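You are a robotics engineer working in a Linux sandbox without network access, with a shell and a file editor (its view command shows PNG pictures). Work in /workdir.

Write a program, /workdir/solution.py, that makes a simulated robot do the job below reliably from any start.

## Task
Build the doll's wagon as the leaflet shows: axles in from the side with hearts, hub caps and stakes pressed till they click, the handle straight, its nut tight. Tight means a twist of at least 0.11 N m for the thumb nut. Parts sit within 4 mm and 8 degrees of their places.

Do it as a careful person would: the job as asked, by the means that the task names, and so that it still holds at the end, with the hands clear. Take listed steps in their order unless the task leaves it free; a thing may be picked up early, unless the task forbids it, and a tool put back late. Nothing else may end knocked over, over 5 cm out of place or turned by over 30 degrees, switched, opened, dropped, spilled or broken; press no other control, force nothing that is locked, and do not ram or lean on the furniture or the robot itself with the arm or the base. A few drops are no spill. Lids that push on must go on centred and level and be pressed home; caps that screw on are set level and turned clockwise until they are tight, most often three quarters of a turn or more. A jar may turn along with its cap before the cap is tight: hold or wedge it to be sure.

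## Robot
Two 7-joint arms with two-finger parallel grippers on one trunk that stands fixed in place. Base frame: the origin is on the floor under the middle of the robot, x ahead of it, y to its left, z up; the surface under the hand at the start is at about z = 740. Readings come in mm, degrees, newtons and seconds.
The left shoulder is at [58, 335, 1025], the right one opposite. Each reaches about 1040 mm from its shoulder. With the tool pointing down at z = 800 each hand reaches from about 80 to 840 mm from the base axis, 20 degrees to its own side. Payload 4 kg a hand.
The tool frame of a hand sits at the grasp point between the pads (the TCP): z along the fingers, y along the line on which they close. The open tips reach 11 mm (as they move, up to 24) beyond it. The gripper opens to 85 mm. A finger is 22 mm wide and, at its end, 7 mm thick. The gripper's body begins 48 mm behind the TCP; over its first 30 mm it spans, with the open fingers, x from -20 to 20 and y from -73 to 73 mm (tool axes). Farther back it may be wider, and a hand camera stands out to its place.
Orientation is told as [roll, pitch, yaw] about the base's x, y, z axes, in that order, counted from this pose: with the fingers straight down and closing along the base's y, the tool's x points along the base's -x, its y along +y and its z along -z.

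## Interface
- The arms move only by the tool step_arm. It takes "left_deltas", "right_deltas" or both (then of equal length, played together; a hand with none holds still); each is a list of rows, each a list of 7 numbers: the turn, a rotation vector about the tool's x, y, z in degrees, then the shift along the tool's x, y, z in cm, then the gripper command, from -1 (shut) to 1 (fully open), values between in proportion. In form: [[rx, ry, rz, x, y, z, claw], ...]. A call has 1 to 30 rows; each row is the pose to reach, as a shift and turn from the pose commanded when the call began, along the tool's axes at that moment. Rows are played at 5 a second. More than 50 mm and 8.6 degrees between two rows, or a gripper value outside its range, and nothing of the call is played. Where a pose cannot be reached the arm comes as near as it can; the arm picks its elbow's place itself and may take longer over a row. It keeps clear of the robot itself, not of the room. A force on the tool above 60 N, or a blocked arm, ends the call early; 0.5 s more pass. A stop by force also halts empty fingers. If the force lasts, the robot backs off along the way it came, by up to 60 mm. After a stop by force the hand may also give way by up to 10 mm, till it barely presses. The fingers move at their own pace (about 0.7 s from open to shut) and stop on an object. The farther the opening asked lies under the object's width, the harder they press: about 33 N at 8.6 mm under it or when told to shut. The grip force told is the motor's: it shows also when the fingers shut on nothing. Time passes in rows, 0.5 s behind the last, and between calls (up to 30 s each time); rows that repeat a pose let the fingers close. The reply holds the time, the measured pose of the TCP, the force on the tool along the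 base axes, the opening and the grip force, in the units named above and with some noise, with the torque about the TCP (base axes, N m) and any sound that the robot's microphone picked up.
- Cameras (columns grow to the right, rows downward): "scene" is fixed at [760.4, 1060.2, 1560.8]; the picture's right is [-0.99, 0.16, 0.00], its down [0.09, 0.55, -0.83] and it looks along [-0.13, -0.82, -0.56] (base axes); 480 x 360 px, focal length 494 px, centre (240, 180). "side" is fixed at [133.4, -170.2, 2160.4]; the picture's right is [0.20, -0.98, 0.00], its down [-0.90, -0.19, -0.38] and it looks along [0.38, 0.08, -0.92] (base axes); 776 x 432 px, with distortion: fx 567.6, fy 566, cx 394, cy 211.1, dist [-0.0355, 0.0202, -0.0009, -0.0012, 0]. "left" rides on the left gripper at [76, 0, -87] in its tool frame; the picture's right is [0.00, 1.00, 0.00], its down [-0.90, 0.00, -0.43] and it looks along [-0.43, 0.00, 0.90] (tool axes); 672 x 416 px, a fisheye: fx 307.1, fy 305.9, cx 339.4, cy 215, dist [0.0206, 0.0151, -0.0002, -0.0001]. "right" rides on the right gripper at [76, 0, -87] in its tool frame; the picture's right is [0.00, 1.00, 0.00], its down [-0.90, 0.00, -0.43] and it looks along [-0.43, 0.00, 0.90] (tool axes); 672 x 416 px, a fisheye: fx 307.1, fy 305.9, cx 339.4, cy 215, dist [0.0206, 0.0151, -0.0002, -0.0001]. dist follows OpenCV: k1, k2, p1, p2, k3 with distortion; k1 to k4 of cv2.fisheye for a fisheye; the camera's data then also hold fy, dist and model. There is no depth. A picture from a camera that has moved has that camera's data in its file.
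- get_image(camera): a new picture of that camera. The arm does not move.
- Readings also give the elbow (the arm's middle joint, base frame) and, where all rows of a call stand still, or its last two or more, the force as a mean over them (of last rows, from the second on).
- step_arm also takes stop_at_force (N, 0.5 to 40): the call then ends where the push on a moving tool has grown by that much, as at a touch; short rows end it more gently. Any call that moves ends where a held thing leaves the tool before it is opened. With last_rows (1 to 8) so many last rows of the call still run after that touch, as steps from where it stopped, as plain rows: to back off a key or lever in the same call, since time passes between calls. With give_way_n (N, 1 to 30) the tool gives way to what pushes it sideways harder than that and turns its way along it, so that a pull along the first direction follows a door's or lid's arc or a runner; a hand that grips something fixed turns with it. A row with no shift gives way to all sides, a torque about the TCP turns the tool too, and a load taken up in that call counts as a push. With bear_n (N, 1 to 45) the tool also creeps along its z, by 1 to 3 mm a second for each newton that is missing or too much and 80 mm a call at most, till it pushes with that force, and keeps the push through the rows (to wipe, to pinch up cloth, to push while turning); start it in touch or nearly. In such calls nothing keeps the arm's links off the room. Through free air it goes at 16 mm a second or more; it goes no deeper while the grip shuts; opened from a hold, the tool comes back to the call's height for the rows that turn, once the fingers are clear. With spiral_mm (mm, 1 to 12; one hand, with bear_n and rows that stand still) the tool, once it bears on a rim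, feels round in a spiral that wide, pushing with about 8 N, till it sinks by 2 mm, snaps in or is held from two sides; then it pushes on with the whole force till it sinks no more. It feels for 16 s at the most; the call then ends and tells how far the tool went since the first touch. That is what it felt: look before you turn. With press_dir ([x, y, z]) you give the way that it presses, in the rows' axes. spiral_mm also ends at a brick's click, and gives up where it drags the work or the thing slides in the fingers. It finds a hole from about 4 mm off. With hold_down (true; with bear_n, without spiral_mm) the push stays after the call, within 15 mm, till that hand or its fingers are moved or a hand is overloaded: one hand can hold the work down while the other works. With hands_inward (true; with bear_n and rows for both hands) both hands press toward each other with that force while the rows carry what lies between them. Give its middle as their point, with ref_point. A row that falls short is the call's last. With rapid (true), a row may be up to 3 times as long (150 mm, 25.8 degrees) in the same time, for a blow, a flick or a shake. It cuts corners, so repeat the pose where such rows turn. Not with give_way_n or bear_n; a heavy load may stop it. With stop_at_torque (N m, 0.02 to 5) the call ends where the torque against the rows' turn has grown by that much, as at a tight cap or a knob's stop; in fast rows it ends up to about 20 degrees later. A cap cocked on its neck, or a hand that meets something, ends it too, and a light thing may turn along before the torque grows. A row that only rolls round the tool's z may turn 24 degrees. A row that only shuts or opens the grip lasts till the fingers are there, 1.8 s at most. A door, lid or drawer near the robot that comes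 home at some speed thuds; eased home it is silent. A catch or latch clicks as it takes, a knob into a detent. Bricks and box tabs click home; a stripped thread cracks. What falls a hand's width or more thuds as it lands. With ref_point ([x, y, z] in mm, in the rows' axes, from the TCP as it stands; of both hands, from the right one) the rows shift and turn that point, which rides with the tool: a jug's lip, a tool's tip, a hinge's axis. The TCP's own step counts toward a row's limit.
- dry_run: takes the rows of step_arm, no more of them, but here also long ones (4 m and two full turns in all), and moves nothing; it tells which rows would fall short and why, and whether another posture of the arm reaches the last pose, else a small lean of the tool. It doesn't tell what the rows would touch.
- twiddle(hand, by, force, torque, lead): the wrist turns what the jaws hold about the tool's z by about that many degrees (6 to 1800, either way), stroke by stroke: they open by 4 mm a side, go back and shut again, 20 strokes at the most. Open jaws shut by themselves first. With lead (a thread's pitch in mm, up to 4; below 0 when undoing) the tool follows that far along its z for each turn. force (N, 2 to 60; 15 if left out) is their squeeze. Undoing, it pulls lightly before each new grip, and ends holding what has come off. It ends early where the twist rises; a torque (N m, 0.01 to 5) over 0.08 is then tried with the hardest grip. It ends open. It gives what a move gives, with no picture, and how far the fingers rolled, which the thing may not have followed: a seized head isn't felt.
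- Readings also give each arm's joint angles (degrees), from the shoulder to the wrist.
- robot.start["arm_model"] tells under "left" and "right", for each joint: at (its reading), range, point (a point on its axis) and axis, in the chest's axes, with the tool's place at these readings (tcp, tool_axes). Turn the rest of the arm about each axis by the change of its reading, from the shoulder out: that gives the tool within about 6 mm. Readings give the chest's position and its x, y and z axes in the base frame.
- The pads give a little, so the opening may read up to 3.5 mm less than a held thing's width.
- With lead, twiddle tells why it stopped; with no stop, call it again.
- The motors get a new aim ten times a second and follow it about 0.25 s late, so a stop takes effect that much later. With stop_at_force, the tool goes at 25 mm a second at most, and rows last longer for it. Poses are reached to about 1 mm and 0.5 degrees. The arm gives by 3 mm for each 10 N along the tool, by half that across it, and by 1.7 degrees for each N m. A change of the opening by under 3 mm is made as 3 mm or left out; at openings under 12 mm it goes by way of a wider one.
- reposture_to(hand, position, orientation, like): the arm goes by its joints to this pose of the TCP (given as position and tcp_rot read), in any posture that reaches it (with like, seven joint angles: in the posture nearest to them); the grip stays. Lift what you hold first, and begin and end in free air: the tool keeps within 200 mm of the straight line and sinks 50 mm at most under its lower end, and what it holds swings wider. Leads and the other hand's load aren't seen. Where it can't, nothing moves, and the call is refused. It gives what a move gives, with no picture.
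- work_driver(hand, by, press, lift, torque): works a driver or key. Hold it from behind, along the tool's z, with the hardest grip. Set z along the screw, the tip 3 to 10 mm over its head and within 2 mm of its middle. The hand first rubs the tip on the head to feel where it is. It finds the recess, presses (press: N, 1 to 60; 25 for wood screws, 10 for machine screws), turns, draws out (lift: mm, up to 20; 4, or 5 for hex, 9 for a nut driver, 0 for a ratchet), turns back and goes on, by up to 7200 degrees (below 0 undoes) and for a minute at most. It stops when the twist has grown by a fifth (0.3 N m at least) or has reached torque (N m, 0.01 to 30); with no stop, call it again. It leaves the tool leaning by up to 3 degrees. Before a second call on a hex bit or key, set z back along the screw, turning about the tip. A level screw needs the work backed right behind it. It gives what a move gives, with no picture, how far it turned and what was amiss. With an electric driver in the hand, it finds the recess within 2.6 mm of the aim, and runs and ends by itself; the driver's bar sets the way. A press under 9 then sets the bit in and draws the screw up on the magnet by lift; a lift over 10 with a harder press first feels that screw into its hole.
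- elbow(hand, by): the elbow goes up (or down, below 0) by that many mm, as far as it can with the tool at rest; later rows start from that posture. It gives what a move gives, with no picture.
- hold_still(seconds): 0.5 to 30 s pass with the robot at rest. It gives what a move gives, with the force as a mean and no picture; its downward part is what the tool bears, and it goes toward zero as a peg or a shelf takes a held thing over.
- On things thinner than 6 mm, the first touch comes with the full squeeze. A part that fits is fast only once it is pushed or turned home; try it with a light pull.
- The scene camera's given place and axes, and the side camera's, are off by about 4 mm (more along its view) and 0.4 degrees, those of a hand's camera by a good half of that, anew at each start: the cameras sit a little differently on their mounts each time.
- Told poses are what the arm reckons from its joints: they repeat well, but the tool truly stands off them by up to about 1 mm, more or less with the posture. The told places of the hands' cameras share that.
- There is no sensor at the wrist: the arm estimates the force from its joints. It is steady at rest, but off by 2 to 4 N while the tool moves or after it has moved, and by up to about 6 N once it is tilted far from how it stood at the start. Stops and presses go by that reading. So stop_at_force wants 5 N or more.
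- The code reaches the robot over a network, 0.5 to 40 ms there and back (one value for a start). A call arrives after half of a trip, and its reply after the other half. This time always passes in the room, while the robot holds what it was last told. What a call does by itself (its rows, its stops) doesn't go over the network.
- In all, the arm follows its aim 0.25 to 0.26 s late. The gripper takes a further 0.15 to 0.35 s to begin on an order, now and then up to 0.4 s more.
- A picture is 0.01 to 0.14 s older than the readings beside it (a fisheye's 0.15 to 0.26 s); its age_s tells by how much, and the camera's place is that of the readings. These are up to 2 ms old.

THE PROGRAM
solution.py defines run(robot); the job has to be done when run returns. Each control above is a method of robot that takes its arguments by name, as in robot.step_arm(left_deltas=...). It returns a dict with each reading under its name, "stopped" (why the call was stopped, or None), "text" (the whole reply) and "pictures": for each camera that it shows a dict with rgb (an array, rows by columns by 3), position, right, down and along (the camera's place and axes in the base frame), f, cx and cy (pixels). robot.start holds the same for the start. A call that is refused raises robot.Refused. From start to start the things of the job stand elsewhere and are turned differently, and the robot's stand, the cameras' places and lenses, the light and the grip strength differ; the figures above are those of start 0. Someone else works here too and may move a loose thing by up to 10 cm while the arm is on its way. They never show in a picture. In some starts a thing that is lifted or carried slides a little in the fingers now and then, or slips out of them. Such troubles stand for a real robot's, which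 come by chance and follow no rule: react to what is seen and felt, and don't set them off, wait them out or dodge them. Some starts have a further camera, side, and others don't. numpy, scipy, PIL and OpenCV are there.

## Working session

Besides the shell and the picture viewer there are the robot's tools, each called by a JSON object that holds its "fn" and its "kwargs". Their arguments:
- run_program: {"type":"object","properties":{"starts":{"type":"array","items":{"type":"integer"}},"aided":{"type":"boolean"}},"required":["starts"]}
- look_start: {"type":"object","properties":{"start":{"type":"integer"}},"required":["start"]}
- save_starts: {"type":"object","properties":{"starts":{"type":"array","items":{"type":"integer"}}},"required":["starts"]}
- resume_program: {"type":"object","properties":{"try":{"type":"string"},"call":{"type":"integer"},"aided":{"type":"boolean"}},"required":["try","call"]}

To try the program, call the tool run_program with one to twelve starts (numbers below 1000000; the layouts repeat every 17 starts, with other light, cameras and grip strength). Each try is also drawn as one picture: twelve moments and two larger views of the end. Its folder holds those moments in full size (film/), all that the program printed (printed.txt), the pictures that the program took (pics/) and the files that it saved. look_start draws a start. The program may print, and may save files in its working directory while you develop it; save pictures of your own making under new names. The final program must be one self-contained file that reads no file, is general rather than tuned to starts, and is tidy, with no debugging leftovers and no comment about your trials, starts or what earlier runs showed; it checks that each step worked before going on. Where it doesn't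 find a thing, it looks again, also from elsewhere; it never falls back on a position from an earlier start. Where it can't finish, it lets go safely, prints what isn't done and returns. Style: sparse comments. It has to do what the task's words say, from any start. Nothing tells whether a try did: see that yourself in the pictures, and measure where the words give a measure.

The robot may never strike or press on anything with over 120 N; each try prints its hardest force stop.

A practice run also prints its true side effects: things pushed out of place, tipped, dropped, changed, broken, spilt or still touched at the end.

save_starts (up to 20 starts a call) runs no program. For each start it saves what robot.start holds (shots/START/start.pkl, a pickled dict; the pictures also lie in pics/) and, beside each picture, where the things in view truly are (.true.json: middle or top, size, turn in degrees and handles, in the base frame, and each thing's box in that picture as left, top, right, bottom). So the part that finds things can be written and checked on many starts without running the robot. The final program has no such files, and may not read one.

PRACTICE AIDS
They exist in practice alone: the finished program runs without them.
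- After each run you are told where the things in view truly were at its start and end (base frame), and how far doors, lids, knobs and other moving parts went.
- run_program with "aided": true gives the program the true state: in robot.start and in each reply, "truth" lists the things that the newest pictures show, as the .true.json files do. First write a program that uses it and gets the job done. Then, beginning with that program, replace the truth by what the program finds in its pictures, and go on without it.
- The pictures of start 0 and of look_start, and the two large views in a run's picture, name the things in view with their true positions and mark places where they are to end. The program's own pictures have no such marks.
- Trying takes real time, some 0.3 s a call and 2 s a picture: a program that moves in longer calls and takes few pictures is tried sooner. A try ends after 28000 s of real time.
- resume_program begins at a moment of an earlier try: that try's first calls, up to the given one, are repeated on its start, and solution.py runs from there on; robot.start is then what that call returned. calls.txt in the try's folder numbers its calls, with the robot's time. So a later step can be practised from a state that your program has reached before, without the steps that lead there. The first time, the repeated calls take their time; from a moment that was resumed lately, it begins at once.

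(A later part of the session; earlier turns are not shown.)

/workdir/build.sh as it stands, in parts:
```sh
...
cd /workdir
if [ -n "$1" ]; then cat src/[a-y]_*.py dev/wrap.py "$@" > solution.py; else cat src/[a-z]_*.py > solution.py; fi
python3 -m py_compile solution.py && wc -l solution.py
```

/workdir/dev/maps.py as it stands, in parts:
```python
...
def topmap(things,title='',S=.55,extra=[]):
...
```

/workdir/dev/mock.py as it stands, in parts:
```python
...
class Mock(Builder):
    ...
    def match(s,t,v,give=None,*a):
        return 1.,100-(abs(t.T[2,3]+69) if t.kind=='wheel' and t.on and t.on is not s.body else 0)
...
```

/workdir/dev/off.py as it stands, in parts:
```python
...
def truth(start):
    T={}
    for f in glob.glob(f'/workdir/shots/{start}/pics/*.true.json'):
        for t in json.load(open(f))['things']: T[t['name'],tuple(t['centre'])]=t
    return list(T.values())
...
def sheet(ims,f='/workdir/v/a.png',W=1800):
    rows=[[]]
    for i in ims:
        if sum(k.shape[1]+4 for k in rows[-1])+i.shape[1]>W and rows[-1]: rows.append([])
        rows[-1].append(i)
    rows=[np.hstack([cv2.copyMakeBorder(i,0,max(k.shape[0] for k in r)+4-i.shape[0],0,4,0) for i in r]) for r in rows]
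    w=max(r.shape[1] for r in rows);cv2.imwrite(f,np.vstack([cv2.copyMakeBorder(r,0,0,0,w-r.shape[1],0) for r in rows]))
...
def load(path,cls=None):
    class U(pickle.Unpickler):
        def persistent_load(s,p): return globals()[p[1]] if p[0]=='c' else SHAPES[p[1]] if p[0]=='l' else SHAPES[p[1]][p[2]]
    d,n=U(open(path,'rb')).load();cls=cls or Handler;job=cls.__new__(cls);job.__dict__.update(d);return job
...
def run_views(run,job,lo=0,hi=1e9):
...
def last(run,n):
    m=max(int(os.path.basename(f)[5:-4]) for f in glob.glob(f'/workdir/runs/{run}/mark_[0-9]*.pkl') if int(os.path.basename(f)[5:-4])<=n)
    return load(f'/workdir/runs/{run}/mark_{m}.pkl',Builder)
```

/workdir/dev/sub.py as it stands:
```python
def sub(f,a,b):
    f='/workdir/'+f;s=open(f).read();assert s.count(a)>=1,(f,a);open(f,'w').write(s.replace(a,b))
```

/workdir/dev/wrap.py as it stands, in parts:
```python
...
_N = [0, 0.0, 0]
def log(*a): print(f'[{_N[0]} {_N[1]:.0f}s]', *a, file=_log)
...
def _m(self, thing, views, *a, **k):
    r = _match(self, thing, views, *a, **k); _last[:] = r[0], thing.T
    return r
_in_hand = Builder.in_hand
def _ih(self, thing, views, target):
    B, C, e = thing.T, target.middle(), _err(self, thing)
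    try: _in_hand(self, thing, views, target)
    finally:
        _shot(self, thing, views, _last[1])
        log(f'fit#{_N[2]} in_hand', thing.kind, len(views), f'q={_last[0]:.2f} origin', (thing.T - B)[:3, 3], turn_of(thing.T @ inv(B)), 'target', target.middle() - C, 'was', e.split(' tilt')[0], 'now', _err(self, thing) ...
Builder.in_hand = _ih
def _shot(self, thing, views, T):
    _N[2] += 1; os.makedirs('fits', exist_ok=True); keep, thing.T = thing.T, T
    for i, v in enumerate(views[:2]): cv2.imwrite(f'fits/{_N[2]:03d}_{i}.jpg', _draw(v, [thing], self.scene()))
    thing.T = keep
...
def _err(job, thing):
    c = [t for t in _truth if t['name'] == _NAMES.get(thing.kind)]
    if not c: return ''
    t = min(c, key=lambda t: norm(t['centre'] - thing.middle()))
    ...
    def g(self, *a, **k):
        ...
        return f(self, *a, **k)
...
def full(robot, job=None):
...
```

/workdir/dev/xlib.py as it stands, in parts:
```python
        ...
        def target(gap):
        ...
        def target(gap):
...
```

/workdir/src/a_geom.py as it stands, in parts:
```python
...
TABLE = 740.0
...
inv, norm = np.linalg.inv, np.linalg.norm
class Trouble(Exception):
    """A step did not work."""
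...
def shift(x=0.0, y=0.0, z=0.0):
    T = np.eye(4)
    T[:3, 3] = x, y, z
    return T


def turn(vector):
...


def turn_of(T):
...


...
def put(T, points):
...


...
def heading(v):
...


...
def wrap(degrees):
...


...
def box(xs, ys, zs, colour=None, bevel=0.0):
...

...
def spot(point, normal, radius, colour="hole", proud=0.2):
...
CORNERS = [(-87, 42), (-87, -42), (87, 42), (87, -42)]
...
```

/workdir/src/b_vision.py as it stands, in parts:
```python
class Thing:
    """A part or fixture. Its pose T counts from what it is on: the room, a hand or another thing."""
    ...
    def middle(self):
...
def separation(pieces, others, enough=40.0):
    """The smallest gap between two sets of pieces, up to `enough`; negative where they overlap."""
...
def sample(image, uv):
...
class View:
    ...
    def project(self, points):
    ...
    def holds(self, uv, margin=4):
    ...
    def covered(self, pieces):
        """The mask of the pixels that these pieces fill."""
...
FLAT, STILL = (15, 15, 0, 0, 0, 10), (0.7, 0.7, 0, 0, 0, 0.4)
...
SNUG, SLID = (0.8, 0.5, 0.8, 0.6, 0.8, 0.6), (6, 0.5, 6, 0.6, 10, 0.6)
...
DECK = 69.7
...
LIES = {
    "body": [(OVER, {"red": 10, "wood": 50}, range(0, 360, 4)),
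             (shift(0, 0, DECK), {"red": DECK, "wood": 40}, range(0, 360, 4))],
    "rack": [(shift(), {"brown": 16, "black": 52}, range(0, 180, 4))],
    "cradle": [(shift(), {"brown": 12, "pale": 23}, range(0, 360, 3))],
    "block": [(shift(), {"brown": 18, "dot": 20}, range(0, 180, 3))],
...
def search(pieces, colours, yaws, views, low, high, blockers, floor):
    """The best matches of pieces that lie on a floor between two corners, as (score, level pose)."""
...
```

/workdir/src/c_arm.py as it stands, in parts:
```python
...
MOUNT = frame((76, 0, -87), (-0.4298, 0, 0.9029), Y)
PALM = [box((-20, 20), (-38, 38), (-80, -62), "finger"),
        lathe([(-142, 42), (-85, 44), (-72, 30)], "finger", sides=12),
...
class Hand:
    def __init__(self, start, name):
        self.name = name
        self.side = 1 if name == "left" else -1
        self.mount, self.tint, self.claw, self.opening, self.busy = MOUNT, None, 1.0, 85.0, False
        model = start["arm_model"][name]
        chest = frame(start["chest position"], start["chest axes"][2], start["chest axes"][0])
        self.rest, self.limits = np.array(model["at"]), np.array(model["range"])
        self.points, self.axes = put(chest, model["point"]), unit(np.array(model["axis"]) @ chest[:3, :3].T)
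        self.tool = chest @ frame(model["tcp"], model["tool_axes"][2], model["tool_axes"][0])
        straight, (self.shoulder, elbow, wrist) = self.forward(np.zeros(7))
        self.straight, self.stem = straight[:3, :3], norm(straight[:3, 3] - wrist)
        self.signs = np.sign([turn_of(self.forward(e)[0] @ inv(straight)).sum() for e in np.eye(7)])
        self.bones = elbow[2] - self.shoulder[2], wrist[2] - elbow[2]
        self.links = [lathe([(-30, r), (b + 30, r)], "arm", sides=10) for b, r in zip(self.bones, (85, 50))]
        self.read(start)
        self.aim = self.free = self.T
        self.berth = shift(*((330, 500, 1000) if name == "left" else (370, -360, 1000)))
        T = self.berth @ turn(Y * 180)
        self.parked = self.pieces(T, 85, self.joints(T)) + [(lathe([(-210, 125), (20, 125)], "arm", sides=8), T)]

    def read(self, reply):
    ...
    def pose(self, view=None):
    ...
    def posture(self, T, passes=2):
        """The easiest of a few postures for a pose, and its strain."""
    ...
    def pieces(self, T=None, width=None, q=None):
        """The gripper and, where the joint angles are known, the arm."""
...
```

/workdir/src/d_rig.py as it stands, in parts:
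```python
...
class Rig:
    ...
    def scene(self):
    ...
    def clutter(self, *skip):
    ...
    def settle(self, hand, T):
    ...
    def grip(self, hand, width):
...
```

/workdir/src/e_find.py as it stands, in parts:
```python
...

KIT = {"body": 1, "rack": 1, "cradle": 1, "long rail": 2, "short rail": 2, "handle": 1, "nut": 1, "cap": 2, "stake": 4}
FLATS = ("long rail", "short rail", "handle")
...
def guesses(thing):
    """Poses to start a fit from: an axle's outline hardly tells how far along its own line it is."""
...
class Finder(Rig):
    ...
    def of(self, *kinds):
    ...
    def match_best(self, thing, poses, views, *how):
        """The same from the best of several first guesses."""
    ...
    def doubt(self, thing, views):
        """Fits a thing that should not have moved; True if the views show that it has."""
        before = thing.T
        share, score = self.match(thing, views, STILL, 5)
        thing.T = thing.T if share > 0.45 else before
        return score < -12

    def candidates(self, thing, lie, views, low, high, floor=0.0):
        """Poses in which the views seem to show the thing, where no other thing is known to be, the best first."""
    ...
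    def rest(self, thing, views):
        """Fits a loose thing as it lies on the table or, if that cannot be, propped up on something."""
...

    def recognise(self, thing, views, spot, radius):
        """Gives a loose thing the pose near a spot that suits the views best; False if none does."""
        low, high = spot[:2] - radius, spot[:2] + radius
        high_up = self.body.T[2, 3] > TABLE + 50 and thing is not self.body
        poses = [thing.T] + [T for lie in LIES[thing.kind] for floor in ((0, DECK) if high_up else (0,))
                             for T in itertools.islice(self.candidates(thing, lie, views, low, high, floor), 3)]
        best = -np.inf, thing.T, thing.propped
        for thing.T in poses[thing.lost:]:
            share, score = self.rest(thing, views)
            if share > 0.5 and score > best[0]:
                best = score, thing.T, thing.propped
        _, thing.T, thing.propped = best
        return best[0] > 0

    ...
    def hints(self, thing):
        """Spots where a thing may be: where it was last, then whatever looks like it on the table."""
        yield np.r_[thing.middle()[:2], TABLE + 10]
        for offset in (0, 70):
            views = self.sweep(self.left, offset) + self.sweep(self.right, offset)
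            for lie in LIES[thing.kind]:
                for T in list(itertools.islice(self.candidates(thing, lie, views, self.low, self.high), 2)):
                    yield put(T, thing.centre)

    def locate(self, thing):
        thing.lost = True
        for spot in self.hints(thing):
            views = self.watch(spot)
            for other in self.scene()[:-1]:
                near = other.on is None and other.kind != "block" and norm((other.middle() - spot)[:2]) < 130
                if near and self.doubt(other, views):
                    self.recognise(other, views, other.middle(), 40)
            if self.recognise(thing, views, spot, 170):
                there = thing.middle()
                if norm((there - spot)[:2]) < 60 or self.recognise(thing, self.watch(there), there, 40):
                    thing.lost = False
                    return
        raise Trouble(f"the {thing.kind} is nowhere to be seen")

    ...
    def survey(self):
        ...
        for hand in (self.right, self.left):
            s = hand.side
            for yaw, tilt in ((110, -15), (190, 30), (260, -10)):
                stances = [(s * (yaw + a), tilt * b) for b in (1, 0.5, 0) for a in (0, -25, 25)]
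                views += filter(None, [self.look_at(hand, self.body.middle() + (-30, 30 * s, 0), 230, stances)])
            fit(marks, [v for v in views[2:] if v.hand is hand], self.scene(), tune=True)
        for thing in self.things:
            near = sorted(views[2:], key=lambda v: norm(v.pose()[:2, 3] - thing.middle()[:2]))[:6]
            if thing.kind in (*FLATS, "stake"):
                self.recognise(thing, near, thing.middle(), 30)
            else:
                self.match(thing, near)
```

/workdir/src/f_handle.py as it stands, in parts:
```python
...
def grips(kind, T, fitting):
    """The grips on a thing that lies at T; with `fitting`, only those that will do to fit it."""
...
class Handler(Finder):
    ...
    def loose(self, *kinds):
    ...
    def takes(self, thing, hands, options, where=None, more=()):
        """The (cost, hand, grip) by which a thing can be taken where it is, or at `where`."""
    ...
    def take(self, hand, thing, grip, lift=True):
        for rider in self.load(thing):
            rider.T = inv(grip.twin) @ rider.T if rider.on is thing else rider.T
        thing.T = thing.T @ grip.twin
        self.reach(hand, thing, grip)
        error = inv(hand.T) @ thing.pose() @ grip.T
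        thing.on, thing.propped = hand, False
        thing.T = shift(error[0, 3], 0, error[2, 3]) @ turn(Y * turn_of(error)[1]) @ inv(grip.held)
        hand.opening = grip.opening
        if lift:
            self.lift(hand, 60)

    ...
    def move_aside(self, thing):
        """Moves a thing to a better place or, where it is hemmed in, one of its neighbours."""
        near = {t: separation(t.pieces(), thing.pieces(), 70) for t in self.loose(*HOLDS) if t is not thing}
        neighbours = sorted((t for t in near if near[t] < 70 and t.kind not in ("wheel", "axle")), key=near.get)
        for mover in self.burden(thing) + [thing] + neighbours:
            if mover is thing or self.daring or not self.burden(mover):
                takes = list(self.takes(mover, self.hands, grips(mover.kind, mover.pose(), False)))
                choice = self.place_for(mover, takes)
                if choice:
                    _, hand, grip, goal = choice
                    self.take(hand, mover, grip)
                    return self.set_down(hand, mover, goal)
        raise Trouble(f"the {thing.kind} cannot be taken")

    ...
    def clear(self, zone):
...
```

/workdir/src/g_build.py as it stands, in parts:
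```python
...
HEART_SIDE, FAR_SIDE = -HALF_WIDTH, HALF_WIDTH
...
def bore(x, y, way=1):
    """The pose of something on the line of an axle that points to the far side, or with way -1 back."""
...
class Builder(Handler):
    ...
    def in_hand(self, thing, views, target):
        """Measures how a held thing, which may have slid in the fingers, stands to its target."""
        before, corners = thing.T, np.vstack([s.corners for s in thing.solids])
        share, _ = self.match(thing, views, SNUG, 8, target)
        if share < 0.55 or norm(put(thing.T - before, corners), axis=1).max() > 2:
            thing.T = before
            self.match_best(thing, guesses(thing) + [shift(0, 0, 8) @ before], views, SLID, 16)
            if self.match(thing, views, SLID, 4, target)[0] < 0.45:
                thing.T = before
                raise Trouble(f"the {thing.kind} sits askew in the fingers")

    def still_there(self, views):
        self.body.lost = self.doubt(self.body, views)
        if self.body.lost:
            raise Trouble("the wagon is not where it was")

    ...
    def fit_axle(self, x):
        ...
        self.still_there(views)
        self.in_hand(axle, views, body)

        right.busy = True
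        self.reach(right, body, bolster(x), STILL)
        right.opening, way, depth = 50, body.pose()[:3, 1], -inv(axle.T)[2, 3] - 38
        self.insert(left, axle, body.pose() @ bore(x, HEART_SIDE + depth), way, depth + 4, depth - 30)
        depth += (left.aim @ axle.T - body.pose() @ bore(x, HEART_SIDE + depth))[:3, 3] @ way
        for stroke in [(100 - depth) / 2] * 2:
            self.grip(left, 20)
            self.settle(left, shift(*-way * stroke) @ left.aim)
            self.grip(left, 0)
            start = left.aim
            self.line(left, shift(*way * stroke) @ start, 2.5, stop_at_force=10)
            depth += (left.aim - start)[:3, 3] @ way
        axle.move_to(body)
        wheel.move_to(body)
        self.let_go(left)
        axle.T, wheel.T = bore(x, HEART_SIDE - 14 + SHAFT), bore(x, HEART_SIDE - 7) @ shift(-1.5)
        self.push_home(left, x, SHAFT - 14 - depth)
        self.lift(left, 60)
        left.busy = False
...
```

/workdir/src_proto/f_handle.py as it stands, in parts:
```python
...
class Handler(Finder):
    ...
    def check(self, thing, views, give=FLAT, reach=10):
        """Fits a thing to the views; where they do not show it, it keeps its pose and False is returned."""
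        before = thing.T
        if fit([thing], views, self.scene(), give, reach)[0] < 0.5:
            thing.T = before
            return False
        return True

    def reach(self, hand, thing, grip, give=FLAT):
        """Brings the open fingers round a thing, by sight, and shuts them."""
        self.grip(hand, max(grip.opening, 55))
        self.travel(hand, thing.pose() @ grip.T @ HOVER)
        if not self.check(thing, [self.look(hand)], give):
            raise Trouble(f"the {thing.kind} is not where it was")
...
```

View /workdir/v/a.png

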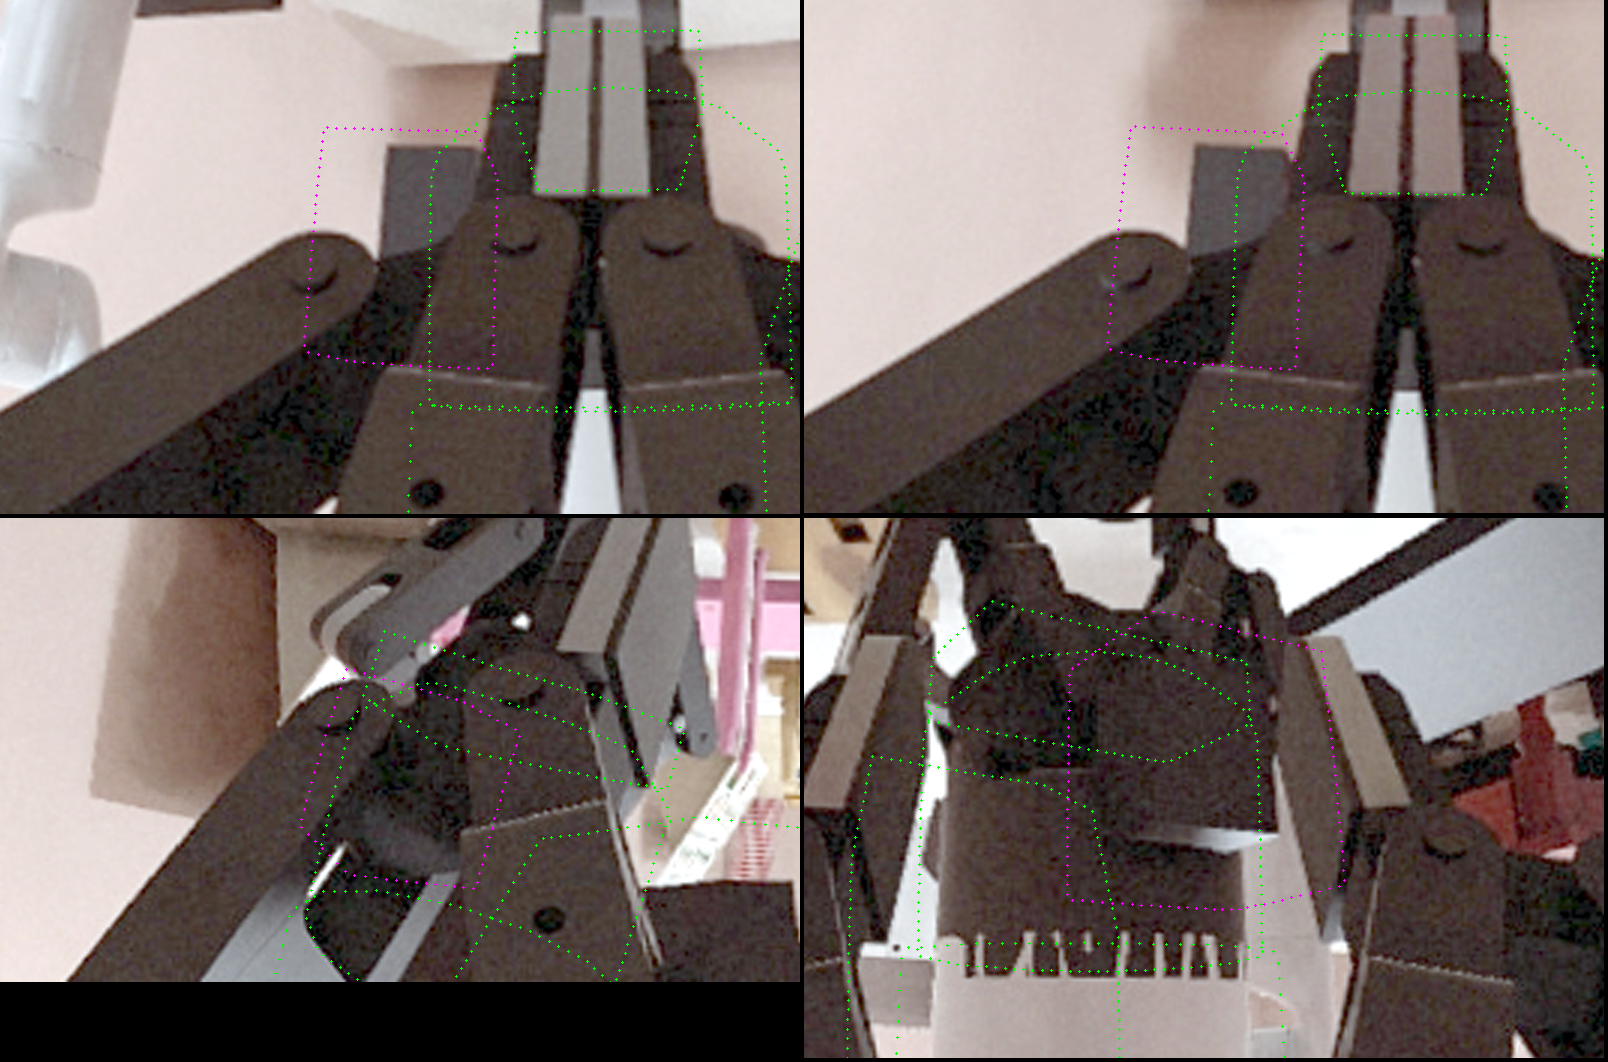

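```bash
cd /workdir; python3 - <<'E'
exec(open('dev/sub.py').read())
sub('src/c_arm.py','PALM = [box((-20, 20), (-38, 38), (-80, -62), "finger"),','PALM = [box((-20, 20), (-38, 38), (-80, -62), "finger"), box((-60, -30), (-18, 18), (-126, -78), "finger"),')
sub('src/e_find.py','return score < -12','return bool(score < -12)')
sub('src/e_find.py','for thing.T in poses[thing.lost:]:','for thing.T in poses[1 if thing.lost else 0:]:')
sub('src/e_find.py','return bool(score < -12)','return score < -12')
E
./lg 043_start4 '^\[(23[0-9]|24[0-9]|25[0-9]|26[0-9]|27[0-4]) ' 150 | grep -v -e MARK | grep -E 'fit#|^\[2(5[5-9]|6|7)' | sed 's/step_ //'
```

```text
[230 466s] fit#30 doubt body q=0.89 ok moved [-0. -0.1 0. ] [ 0. 0. -0.2] true-[1 0 0] yaw-0.3 tilt180
[230 466s] fit#31 in_hand axle 2 q=0.69 origin [-0.6 -0.6 0.9] [ 0.1 -0.7 -0.4] target [-0.2 -0.1 0. ] was true-[ 0 1 -1] now true-[ 0 0 -1] tilt96
[234 472s] fit#32 reach body on - q=0.82 ok moved [0.2 0.1 0. ] [-0. 0. -0.1] true-[1 0 0] yaw-0.2 tilt180
[255 511s] l 28 [429.6 -12.5 806.2] w 5.9 F [ 0.6 0.3 -0.4] {'stop_at_force': 5}  stopped in row 13 (left hand): FORCE
[256 512s] l 6 [429.8 4.6 807.1] w 5.9 F [ 1.3 -1.4 -0.5] 
[257 514s] l 4 [429.5 0. 804.2] w 5.9 F [ 0.4 0.6 -0.1] 
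[258 517s] l 28 [429.6 -14.4 804.3] w 5.9 F [ 1.2 0. -0.4] {'stop_at_force': 5}  stopped in row 15 (left hand): FORCE
[259 519s] l 6 [429.8 4. 804.7] w 5.9 F [ 1.2 -3.2 -1.5] 
[260 520s] l 4 [426. 0.6 801.7] w 5.9 F [ 2.2 -1.6 -0.1] 
[261 524s] l 28 [425.8 -15.8 801.3] w 5.9 F [ 1.4 -0.2 -1.3] {'stop_at_force': 5}  stopped in row 15 (left hand): FORCE
[262 526s] l 6 [426.8 5. 802. ] w 5.9 F [ 1.1 -2. -1.6] 
[263 527s] l 4 [424.4 0.6 805.5] w 5.9 F [ 0.8 -0.1 -2. ] 
[264 531s] l 28 [424.3 -16.9 804.3] w 5.9 F [ 0.8 0.1 -1.2] {'stop_at_force': 5}  stopped in row 17 (left hand): FORCE
[265 532s] l 6 [424.5 4.2 804.8] w 5.9 F [-0.1 -2. -0.4] 
[266 534s] l 4 [425.5 0.3 808.7] w 5.9 F [ 0.3 -0.8 -0.6] 
[267 538s] l 28 [425.9 -17.9 808.3] w 5.9 F [ 1.1 0.2 -0.6] {'stop_at_force': 5}  stopped in row 17 (left hand): FORCE
[268 539s] l 6 [425.5 4.3 808.7] w 5.9 F [ 1.1 -2.8 -1.1] 
[269 541s] l 4 [429.7 0.3 808.8] w 5.9 F [-0.9 -0.3 -1.5] 
[270 547s] l 28 [429.7 -38.6 808.5] w 5.9 F [ 0.6 0.5 -0.4] {'stop_at_force': 5} 
[271 550s] l 13 [429.5 -55.7 808.5] w 5.9 F [ 2. 0.8 -0.4] {'stop_at_force': 5} 
[272 551s] l 3 [429.6 -55.8 809.6] w 20.0 F [ 1.3 0.6 -0.5] 
[273 553s] l 5 [429.8 -32.2 809.4] w 20.0 F [ 2.1 -1.3 -0.3] 
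[274 555s] l 3 [429.9 -32.3 809.4] w 0.0 F [ 1.8 -1.4 -0.4] 
[274 555s] TROUBLE something slipped from the left hand ['full:2104', 'build:1928', 'fit_axle:1648', 'grip:748', 'play:730']
[274 555s] > tidy_up
```

```bash
cd /workdir; ./lg 043_start4 '^\[(23[5-9]|24[0-9]|25[0-4]) ' 110 | sed 's/step_ //;s/{.*stopped in//' | grep -E 'row|> '; python3 view.py v/a.png 0.7 2 0 runs/043_start4/fits/031_0.jpg runs/043_start4/fits/031_1.jpg; for s in 1 2 3 4 6 7 8 13; do echo -n "$s: "; ./lg 043_start$s 'in_hand axle 2|> insert|FORCE|STEP' 400 | awk '/in_hand/{sub(/.*origin/,"");sub(/target.*/,"");printf "%s",$0} /> insert.*axle/{f=1;n=0} /FORCE/{if(f)n++} /STEP/{if(f)printf " taps=%d | ",n;f=0}'; echo; done
```

```text
[238 479s] > insert left axle [426.9 37.8 813.9]
[240 483s] l 28 [428.6 -5.6 804.3] w 5.9 F [ 0.5 0. -0.4]  row 9 (left h
[243 488s] l 28 [428.1 -6.6 802.8] w 5.9 F [ 1.3 -0.1 -0.8]  row 9 (left
[246 493s] l 28 [426.1 -7.9 803.7] w 5.9 F [ 1.2 -0.1 -0.9]  row 10 (lef
[249 499s] l 28 [426.4 -9.5 805.7] w 5.9 F [ 1.4 1. -1.5]  row 12 (left 
[252 505s] l 28 [427.4 -11.3 806.6] w 5.9 F [ 2.3 -0.8 -0.1]  row 12 (le
1:  [-0.1 0.2 0.2] [ 0. -0. 0.1]  [-0.1 -0. 0.1] [ 0. 0. -0.]  taps=0 |  [-0.1 0.4 0. ] [-0. 0.2 0.1]  [-0.1 -0. 0.3] [-0. -0.1 -0.1]  taps=0 | 
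2:  [-0.1 0.1 -0.3] [-0. 0.2 -0. ]  [ 0.1 0. -3.3] [ 0. 1.2 -0. ]  taps=0 |  [ 0.2 -0.1 -0.2] [ 0. 0.1 -0.1]  [ 0.1 -0. 0.4] [-0. -0.1 0. ]  taps=0 | 
3:  [-0.5 0.3 0.2] [-0. 0.3 0.2]  [-0.3 -0.2 0.6] [ 0. -0.3 -0.1] 
4:  [-0.3 0.2 0. ] [-0. -0.1 0.1]  [-0.3 -0.1 0.2] [ 0. -0.1 -0.1]  taps=0 |  [0. 0.5 0.2] [-0.1 -0.1 0.3]  [-0.6 -0.6 0.9] [ 0.1 -0.7 -0.4]  taps=10 | 
6:  [0.1 0.4 0.3] [ 0. -0. 0.1]  [-0.1 0.1 0.6] [-0. -0.3 0. ]  taps=0 |  [-0.1 0.5 0.3] [-0. 0.1 0.2]  [-0.1 -0. 0.6] [-0. -0.2 -0. ]  taps=0 | 
7:  [-0.1 0.1 -0.6] [0. 0.2 0.1]  [-0.4 -0.1 1.1] [ 0. -0.5 -0. ] 
8:  [-0.8 0.3 0.4] [-0. -0.2 0.2]  [-0.5 -0.4 0.2] [ 0. -0.1 -0.1]  taps=0 |  [-0.2 0.5 -0.3] [-0. 0. 0.2]  [-0.4 -0.3 0.7] [ 0. -0.4 -0.1]  taps=0 | 
13:  [0.2 0.1 0.4] [ 0. -0.1 -0. ]  [0. 0.3 0.6] [-0. -0.2 0. ]  taps=0 |  [-0.1 0.1 0.7] [-0. -0.2 0. ]  [0.1 0.4 0.7] [-0. -0.3 0.1]  taps=0 | 
```

View /workdir/v/a.png

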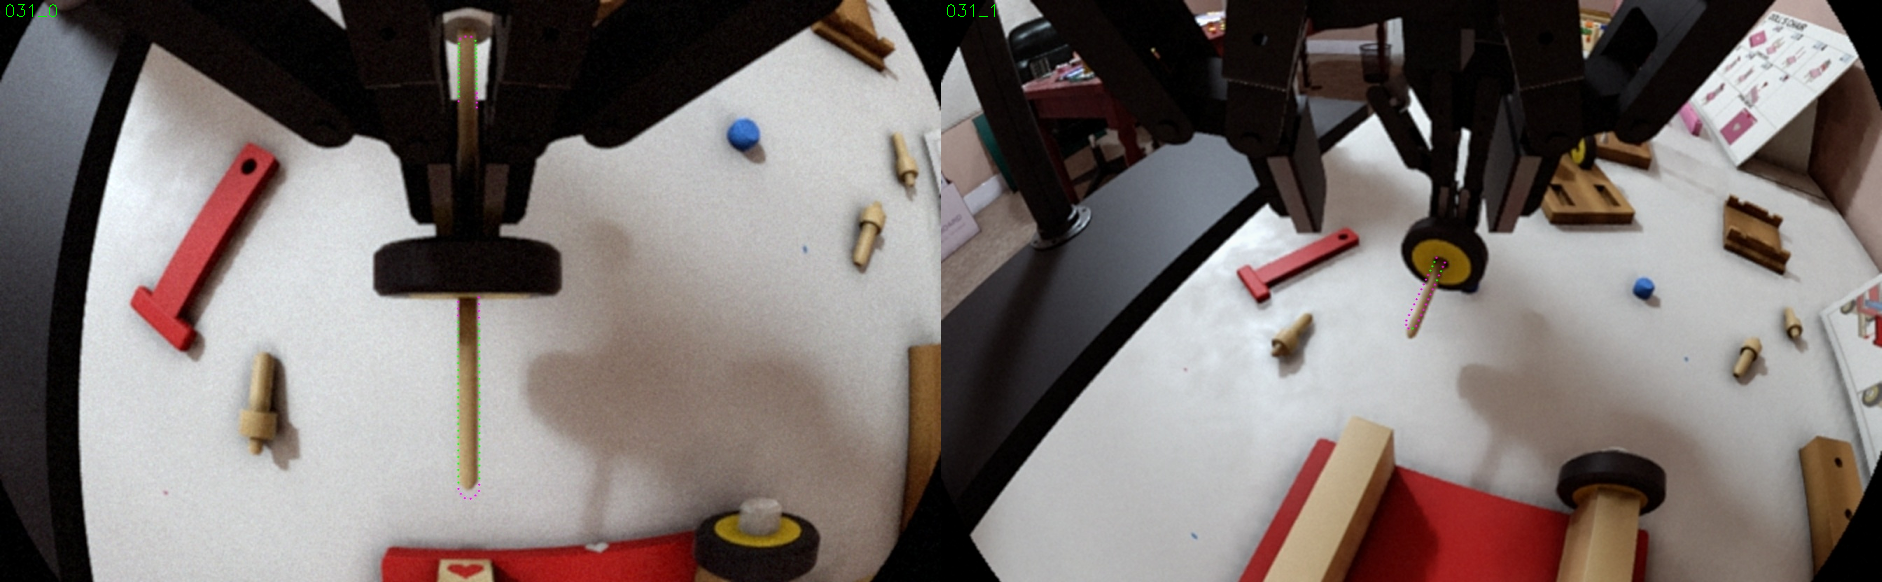

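```bash
cd /workdir; cat > /tmp/e.py <<'E'
exec(open('dev/sub.py').read())
s=open('src/g_build.py').read()
a=s.index("        before, corners = thing.T, np.vstack");b=s.index("    def still_there")
s=s[:a]+'''        before = thing.T
        starts = [turn(Y * a) @ T for T in guesses(thing) + [shift(0, 0, 8) @ before] for a in (0, -7, 7)]
        (share, score), snug = self.match(thing, views, SNUG, 8, target), thing.T
        self.match_best(thing, starts, views, SLID, 12)
        slid = self.match(thing, views, SLID, 4)
        share, thing.T = (slid[0], thing.T) if slid[1] > score + 7 else (share, snug)
        if share < 0.45:
            thing.T = before
            raise Trouble(f"the {thing.kind} sits askew in the fingers")

'''+s[b:]
open('src/g_build.py','w').write(s)
sub('src/g_build.py','''            self.grip(left, 20)
            self.settle(left, shift(*-way * stroke) @ left.aim)
            self.grip(left, 0)
            start = left.aim
''','''            start = body.pose() @ bore(x, HEART_SIDE + pinched - stroke) @ left.held
            self.grip(left, 20)
            self.settle(left, start)
            self.grip(left, 0)
''')
sub('src/g_build.py','''        for stroke in [(100 - depth) / 2] * 2:
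''','''        pinched = (inv(body.pose()) @ left.aim @ inv(left.held))[1, 3] - HEART_SIDE
        for stroke in [(100 - depth) / 2] * 2:
''')
sub('src/f_handle.py','        hand.opening = grip.opening\n','        hand.opening, hand.held = grip.opening, grip.held\n')
sub('src/c_arm.py','''        self.mount, self.tint, self.claw, self.opening, self.busy = MOUNT, None, 1.0, 85.0, False
''','''        self.mount, self.tint = MOUNT, None
        self.claw, self.opening, self.held, self.busy = 1.0, 85.0, None, False
''')
s=open('dev/wrap.py').read()
a=s.index("def _ih(");b=s.index("Builder.in_hand = _ih")
s=s[:a]+'''def _ih(self, thing, views, target):
    B, C, e = thing.T, target.middle(), _err(self, thing); _scores.clear()
    try: _in_hand(self, thing, views, target)
    finally:
        _shot(self, thing, views, thing.T); (q0, s0, T0), (q1, s1, T1) = _scores[0], _scores[-1]
        log(f'fit#{_N[2]} in_hand', thing.kind, len(views), 'SLID' if thing.T is T1 else 'snug', f'q={q0:.2f}/{q1:.2f} gain {s1 - s0:.0f} snug', (T0 - B)[:3, 3], 'slid', (T1 - B)[:3, 3], round(turn_of(T1 @ inv(B))[1], 1), 'was', e.split(' tilt')[0], 'now', _err(self, thing))
_scores = []
'''+s[b:]
s=s.replace("_last[:] = r[0], thing.T\n","_last[:] = r[0], thing.T; _scores.append((*r, thing.T)); del _scores[1:-1]\n")
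open('dev/wrap.py','w').write(s)
E
python3 /tmp/e.py; ./lg 043_start2 'fit#|TROUBLE|> |FORCE|STEP' 140 | sed -n '/turning/,$p' | grep -v -e see_body -e tidy | tail -32 | head -24
```

```text
[630 1272s] STEP rear right stake
[634 1277s] > take left stake [760.7 328.9 747.5] slant 45 at [ 20.5 0. -44.2] open 17 pen 0.6
[642 1294s] fit#78 reach stake on - q=0.88 ok moved [ 0.2 -0. -0. ] [-0. 0. -0.] true-[-1 -1 1] tilt98
[647 1303s] > present left stake [760.4 329.4 807.6]
[658 1322s] fit#79 doubt body q=0.84 ok moved [0.2 0.3 0. ] [ 0. 0. -0.] true-[0 0 0] yaw-0.1 tilt0
[658 1322s] fit#80 in_hand stake 2 q=0.74 origin [-0.1 0.2 -0.5] [-0.1 0. 0.1] target [ 0. 0.1 -0. ] was true-[0 0 1] now true-[ 0 -1 0] til
[658 1322s] > insert left stake [ 528.9 -228.4 864.7]
[665 1334s] fit#81 sits stake on body q=0.98 ok moved [ 0.1 -0.1 -0.7] [-0.1 -0.7 0. ] true-[0 0 0] tilt0
[665 1334s] STEP front left stake
[670 1345s] > take right stake [ 696.3 -406.7 747.5] slant 98 at [-18.2 0. -12.4] open 31 pen 0.0
[676 1353s] fit#83 reach stake on - q=0.87 ok moved [-0.9 0.6 0. ] [ 0. -0. -0.1] true-[-166 177 80] tilt0
[681 1362s] > set_down right stake [ 694.8 -406.4 807.3]
[691 1376s] fit#84 set_down stake on - q=0.94 ok moved [ 0.2 -0.3 0. ] [-0. 0. 0.] true-[-101 229 80] tilt0
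[691 1376s] > take right stake [ 630.2 -457.6 747.5] slant 45 at [ 20.5 0. -44.2] open 24 pen 0.0
[705 1396s] fit#85 reach stake on - q=0.98 ok moved [ 0.3 -1.5 0. ] [0. 0. 0.4] true-[-101 230 80] tilt0
[710 1405s] > present right stake [ 630.6 -458.3 806.9]
[719 1423s] fit#86 doubt body q=0.87 ok moved [-0.4 0.8 0. ] [-0. 0. 0.1] true-[0 0 0] yaw-0.3 tilt0
[719 1423s] fit#87 in_hand stake 2 q=0.89 origin [ 0.2 -0. -1.6] [-0.1 -0.3 0.1] target [-0.3 0.5 -0. ] was true-[ -30 -170 -38] now true-[ 
[719 1423s] > insert right stake [477.2 -44.8 866.2]
[726 1437s] fit#88 sits stake on body q=0.78 ok moved [ 0.8 1.1 -1.4] [-0.3 -1.1 -0.1] true-[ -29 -173 1] tilt0
[726 1437s] STEP front right stake
[729 1441s] TROUBLE the stake cannot be taken ['build:1928', 'seat_stake:1759', 'fetch_for:1755', 'fetch:1343', 'move_aside:1311']
[729 1441s] STEP front right stake
[732 1444s] TROUBLE the stake cannot be taken ['build:1928', 'seat_stake:1759', 'fetch_for:1755', 'fetch:1343', 'move_aside:1311']
```

```bash
cd /workdir; cat > /tmp/a.py <<'E'
exec(open('/workdir/dev/maps.py').read().split("if __name__")[0])
job=last('043_start2',729)
for t in job.loose('stake','nut',*FLATS): print(t.kind,t.middle().round(),t.propped,round(heading(t.pose()[:3,2 if t.kind=='stake' else 0])))
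st=job.loose('stake')[0]
for h in job.hands:
    G=list(grips('stake',st.pose(),False));print(h.name,len(G),sum(h.posture(st.pose()@g.twin@g.T)[1]<1 for g in G),len(list(job.takes(st,[h],G))))
cv2.imwrite('/workdir/v/a.png',topmap(job.things+job.fixed[1:],'2'))
E
python3 /tmp/a.py; ./lg 043_start2 'fit#|TROUBLE|> |FORCE|STEP' 150 | grep -B4 -A6 'met something'
```

```text
long rail [ 534. -416.  745.] False 56
long rail [ 650. -220.  745.] False 90
short rail [ 750. -217.  745.] False 85
short rail [ 743. -357.  745.] False 67
handle [390.  83. 744.] False 60
nut [ 650. -358.  747.] False -31
stake [656. 273. 747.] False 60
left 180 144 0
right 180 26 0
[554 1137s] STEP rear left stake
[554 1137s] > take right long rail [ 583.7 -295.5 745. ] slant 180 at [-0. -0. 25.9] open 36 pen 0.0
[559 1148s] fit#66 reach long rail on - q=1.00 ok moved [-0.6 -0.6 -0. ] [ 0. -0. -0.1] true-[0 1 0] yaw-179.6 tilt0
[562 1154s] step_ r 7 [ 584. -296.7 785.6] w 35.6 F [ 1.8 -1.3 1.6] {'stop_at_force': 12}  stopped in row 6 (right hand): FORCE
[562 1154s] TROUBLE the fingers met something at the long rail ['clear:1323', 'move_aside:1309', 'g:2070', 'take:1224', 'reach:1213']
[562 1154s] > tidy_up
[563 1156s] > locate long rail [ 583.1 -296.1 745. ]
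[570 1169s] fit#67 doubt long rail q=1.00 ok moved [-0.1 0.2 -0. ] [-0. 0. 0.2] true-[0 0 0] yaw-0.2 tilt0
[570 1169s] fit#68 doubt nut q=0.93 ok moved [-0. -0.3 0. ] [-0. -0. 0.] 
[570 1169s] fit#69 recognise long rail ok moved [0.5 0.8 0. ] at [ 583.7 -295.3 745. ] true-[0 0 0] yaw-179.7 tilt0
[570 1169s] STEP rear left stake
```

View /workdir/v/a.png

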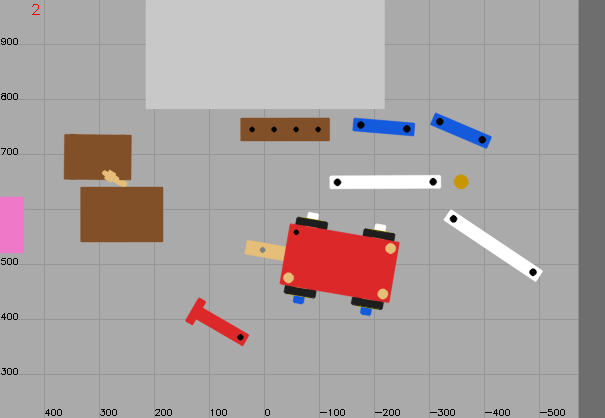

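```bash
cd /workdir; for s in 2; do ./lg 043_start$s 'recognise stake' 130 | head -4; done; grep -h 'recognise.*FAIL' runs/043*/log.txt | cut -c1-120; cat > /tmp/a.py <<'E'
exec(open('/workdir/dev/off.py').read())
job=load('/workdir/runs/043_start2/mark_survey.pkl',Builder)
V=run_views('043_start2',job,1,70);print(len(V))
st=job.of('stake');job.things=[t for t in job.things if t.kind!='stake']
t=Thing('stake',shift());L=LIES['stake'][0]
for sc,P in itertools.islice(search([(s,L[0]) for s in t.solids],L[1],L[2],V[:10],job.low,job.high,job.scene(),0),9):
    t.T=P@L[0];near=sorted(V, key=lambda v: norm(v.pose()[:2, 3] - t.middle()[:2]))[:6]
    print(round(sc,2),P[:2,3],np.round(job.rest(t,near),2),t.propped,t.middle().round(),round(separation(t.pieces(),job.clutter(),20)))
E
python3 /tmp/a.py
```

```text
[62 119s] fit#6 recognise stake ok moved [ 2.3 -1.4 0. ] at [ 696.3 -406.7 747.5] true-[-154 230 1] tilt98
[62 119s] fit#7 recognise stake ok moved [ 2.6 -2.6 -0. ] at [ 542.6 -177.9 747.5] true-[-1 1 1] tilt98
[62 119s] fit#8 recognise stake ok moved [2.7 4.2 0. ] at [760.7 328.9 747.5] true-[-1 -1 1] tilt98
[62 119s] fit#9 recognise stake FAIL moved [0. 0. 0.] at [656. 272.8 747.5] true-[104 55 1] tilt98
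[62 119s] fit#9 recognise stake FAIL  moved [0. 0. 0.] at [656.  272.8 747.5] true-[104  55   1] tilt98
17
0.73 [662.   294.72] [  0.29 -12.4 ] False [663. 299. 747.] -3
0.71 [662.   314.72] [0.42 1.  ] False [662. 319. 747.] -3
0.62 [ 696.   -407.28] [ 0.93 85.1 ] False [ 696. -406.  747.] 0
0.62 [ 542.   -177.28] [  0.88 110.8 ] False [ 542. -178.  747.] 20
0.61 [730.   308.72] [ 0.58 14.3 ] False [730. 309. 747.] -3
0.61 [762.   328.72] [ 0.73 44.9 ] False [761. 329. 747.] 4
0.52 [730.   288.72] [ 0.61 12.5 ] False [727. 289. 747.] -3
0.51 [686.   292.72] [ 0.34 -9.4 ] True [662. 295. 757.] -1
0.5 [708.   292.72] [ 0.56 12.9 ] True [725. 301. 756.] -2
```

```bash
cd /workdir; cat > /tmp/a.py <<'E'
exec(open('/workdir/dev/off.py').read())
S=[t for t in truth(2) if 'stake' in t['name']];print([(t['centre'],t['tilt']) for t in S])
job=load('/workdir/runs/043_start2/mark_survey.pkl',Builder)
V=run_views('043_start2',job,1,70)
p=[np.array(t['centre'],float) for t in S if min(norm(t['centre']-x.middle()) for x in job.of('stake'))>20]
ims=[]
for v in V[:11] if p else []:
    uv=v.project(p[0][None])[0]
    if v.holds(uv,10):
        x,y=uv.astype(int);im=np.clip(v.rgb[max(y-40,0):y+40,max(x-40,0):x+40,::-1]*190,0,255).astype(np.uint8);ims.append(cv2.resize(im,None,fx=3,fy=3)[::-1,::-1].copy())
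sheet(ims)
E
python3 /tmp/a.py
```

```text
[([760.0, 328.0, 748.0], 98), ([542.0, -177.0, 748.0], 98)]Traceback (most recent call last):
  File "/tmp/a.py", line 11, in <module>
    sheet(ims)
    ~~~~~^^^^^
  File "<string>", line 38, in sheet
    return _nx.concatenate(arrs, 1, dtype=dtype, casting=casting)
           ~~~~~~~~~~~~~~~^^^^^^^^^^^^^^^^^^^^^^^^^^^^^^^^^^^^^^^
ValueError: need at least one array to concatenate
```

```bash
cd /workdir; cat > /tmp/a.py <<'E'
exec(open('/workdir/dev/off.py').read())
job=load('/workdir/runs/043_start2/mark_survey.pkl',Builder)
V=run_views('043_start2',job,1,70)[2:10]
out=np.zeros((400,560,3));W=np.zeros((400,560,1))+1e-6
grid=np.dstack([*(np.indices((400,560))*2.+np.reshape([200,-560],(2,1,1))),np.full((400,560),TABLE+8)])
for v in V:
    uv=v.project(grid);a=v.pose()[:3,3]-grid;f=norm(a,axis=2);w=(v.holds(uv)*(sample(v.covered(v.arms),uv)==0)*(a[...,2]/f)**12)[...,None]
    out+=w*sample(v.rgb,uv);W+=w
im=cv2.resize(np.clip(out/W*190,0,255).astype(np.uint8)[...,::-1],None,fx=2,fy=2)
for t in job.of('stake'): p=t.middle();cv2.circle(im,(int(p[1]+560),int(p[0]-200)),32,(0,255,0),1)
cv2.imwrite('/workdir/v/a.png',im[::-1,::-1])
E
python3 /tmp/a.py
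```

```text
(no output)
```

View /workdir/v/a.png

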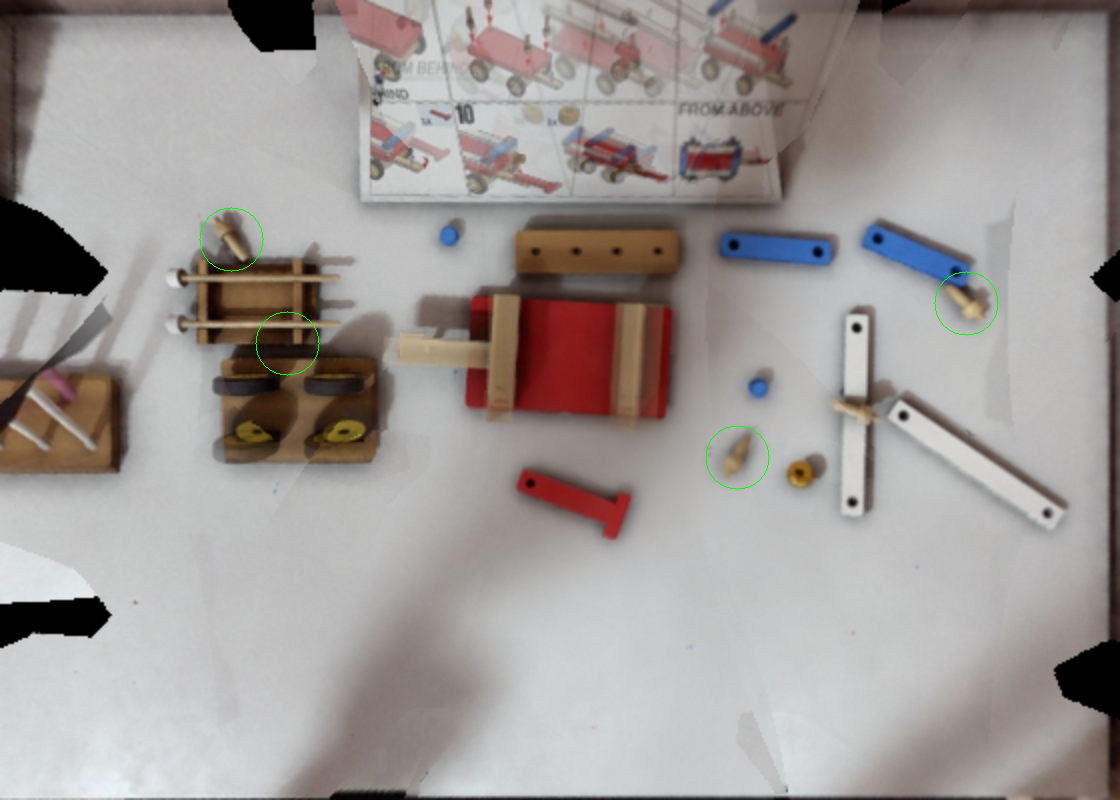

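```bash
cd /workdir; cat > /tmp/e.py <<'E'
exec(open('dev/sub.py').read())
sub('src/e_find.py','"nut": 1, "cap": 2, "stake": 4}','"nut": 1, "cap": 2}')
sub('src/e_find.py','''    def recognise(self, thing, views, spot, radius):
        """Gives a loose thing the pose near a spot that suits the views best; False if none does."""
        low, high = spot[:2] - radius, spot[:2] + radius
        high_up = self.body.T[2, 3] > TABLE + 50 and thing is not self.body
        poses = [thing.T] + [T for lie in LIES[thing.kind] for floor in ((0, DECK) if high_up else (0,))
                             for T in itertools.islice(self.candidates(thing, lie, views, low, high, floor), 3)]
        best = -np.inf, thing.T, thing.propped
        for thing.T in poses[1 if thing.lost else 0:]:
''','''    def likely(self, thing, views, low, high, count):
        """So many candidates for each way that a thing may lie: on the table, on a rail or on the wagon."""
        floors = [0, 10] if thing.kind == "stake" else [0]
        if self.body.T[2, 3] > TABLE + 50 and thing is not self.body:
            floors.append(DECK)
        return [T for lie in LIES[thing.kind] for floor in floors
                for T in itertools.islice(self.candidates(thing, lie, views, low, high, floor), count)]

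    def recognise(self, thing, views, spot, radius, count=3):
        """Gives a loose thing the pose near a spot that suits the views best; False if none does."""
        low, high = np.maximum(spot[:2] - radius, self.low - 60), np.minimum(spot[:2] + radius, self.high + 60)
        poses = ([] if thing.lost else [thing.T]) + self.likely(thing, views, low, np.maximum(high, low), count)
        best = -np.inf, thing.T, thing.propped
        for thing.T in poses:
''')
sub('src/e_find.py','''            for lie in LIES[thing.kind]:
                for T in list(itertools.islice(self.candidates(thing, lie, views, self.low, self.high), 2)):
                    yield put(T, thing.centre)
''','''            if self.recognise(thing, views, self.body.middle(), 900, 5):
                yield thing.middle()
            yield from [put(T, thing.centre) for T in self.likely(thing, views, self.low, self.high, 1)]
''')
sub('src/e_find.py','''            if thing.kind in (*FLATS, "stake"):
                self.recognise(thing, near, thing.middle(), 30)
            else:
                self.match(thing, near)
''','''            if thing.kind in FLATS:
                self.recognise(thing, near, thing.middle(), 30)
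            else:
                self.match(thing, near)
        for _ in CORNERS:
            stake = Thing("stake", self.body.T)
            self.things.append(stake)
            stake.lost = True
            if self.recognise(stake, views[2:], self.body.middle(), 900, 5):
                stake.lost = False
            else:
                self.locate(stake)
''')
sub('src/f_handle.py','''        raise Trouble(f"the {thing.kind} cannot be taken")''','''        thing.lost = True
        raise Trouble(f"the {thing.kind} cannot be taken")''')
E
python3 /tmp/e.py; cat > /tmp/a.py <<'E'
exec(open('/workdir/dev/off.py').read())
for run in sorted(glob.glob('/workdir/runs/043*')):
    job=load(run+'/mark_survey.pkl',Builder);n=min(int(os.path.basename(f)[5:-4]) for f in glob.glob(run+'/mark_[0-9]*'))
    V=run_views(os.path.basename(run),job,1,n)[2:]
    old=job.of('stake');job.things=[t for t in job.things if t.kind!='stake'];t0=time.time();out=[]
    for _ in range(5):
        s=Thing('stake',job.body.T);job.things.append(s);s.lost=True;ok=job.recognise(s,V,job.body.middle(),900,5);s.lost=not ok
        out.append((round(min(norm(o.middle()-s.middle()) for o in old)),'P'*int(s.propped),*np.round(job.match(s,V,STILL),2).tolist()) if ok else None)
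    print(run[-7:],len(V),round(time.time()-t0),out)
E
python3 /tmp/a.py
```

```text
_start1 14 31 [(1, '', 0.86, 317.0), (1, '', 0.86, 172.6), (0, 'P', 0.88, 147.9), (1, 'P', 0.88, 88.9), (0, 'P', 0.89, 58.4)]
start13 14 32 [(1, '', 0.81, 285.9), (1, '', 0.75, 145.6), (0, '', 0.83, 104.8), (10, 'P', 0.59, 34.8), (1, 'P', 0.77, 77.0)]
_start2 14 34 [(0, '', 0.77, 132.7), (127, 'P', 0.77, 109.0), (1, 'P', 0.75, 84.1), (4, '', 0.67, 52.7), (4, 'P', 0.66, 57.1)]
_start3 14 34 [(3, 'P', 0.83, 269.8), (6, 'P', 0.72, 180.2), (2, '', 0.72, 113.0), (1, 'P', 0.66, 120.4), (5, 'P', 0.51, 36.6)]
_start4 14 30 [(1, 'P', 0.86, 276.3), (1, '', 0.8, 172.6), (8, 'P', 0.64, 87.6), (0, '', 0.89, 175.9), (1, '', 0.8, 108.9)]
_start6 13 30 [(0, '', 0.91, 161.4), (0, '', 0.73, 124.6), (3, '', 0.76, 122.0), (10, '', 0.6, 65.9), (8, 'P', 0.53, 31.3)]
_start7 13 29 [(1, '', 0.8, 251.2), (0, '', 0.82, 215.5), (1, 'P', 0.89, 185.8), (0, '', 0.77, 89.5), (5, 'P', 0.6, 85.7)]
_start8 14 34 [(1, '', 0.87, 219.1), (1, 'P', 0.87, 207.5), (1, '', 0.84, 145.3), (1, 'P', 0.8, 73.6), (1, 'P', 0.83, 144.8)]
```

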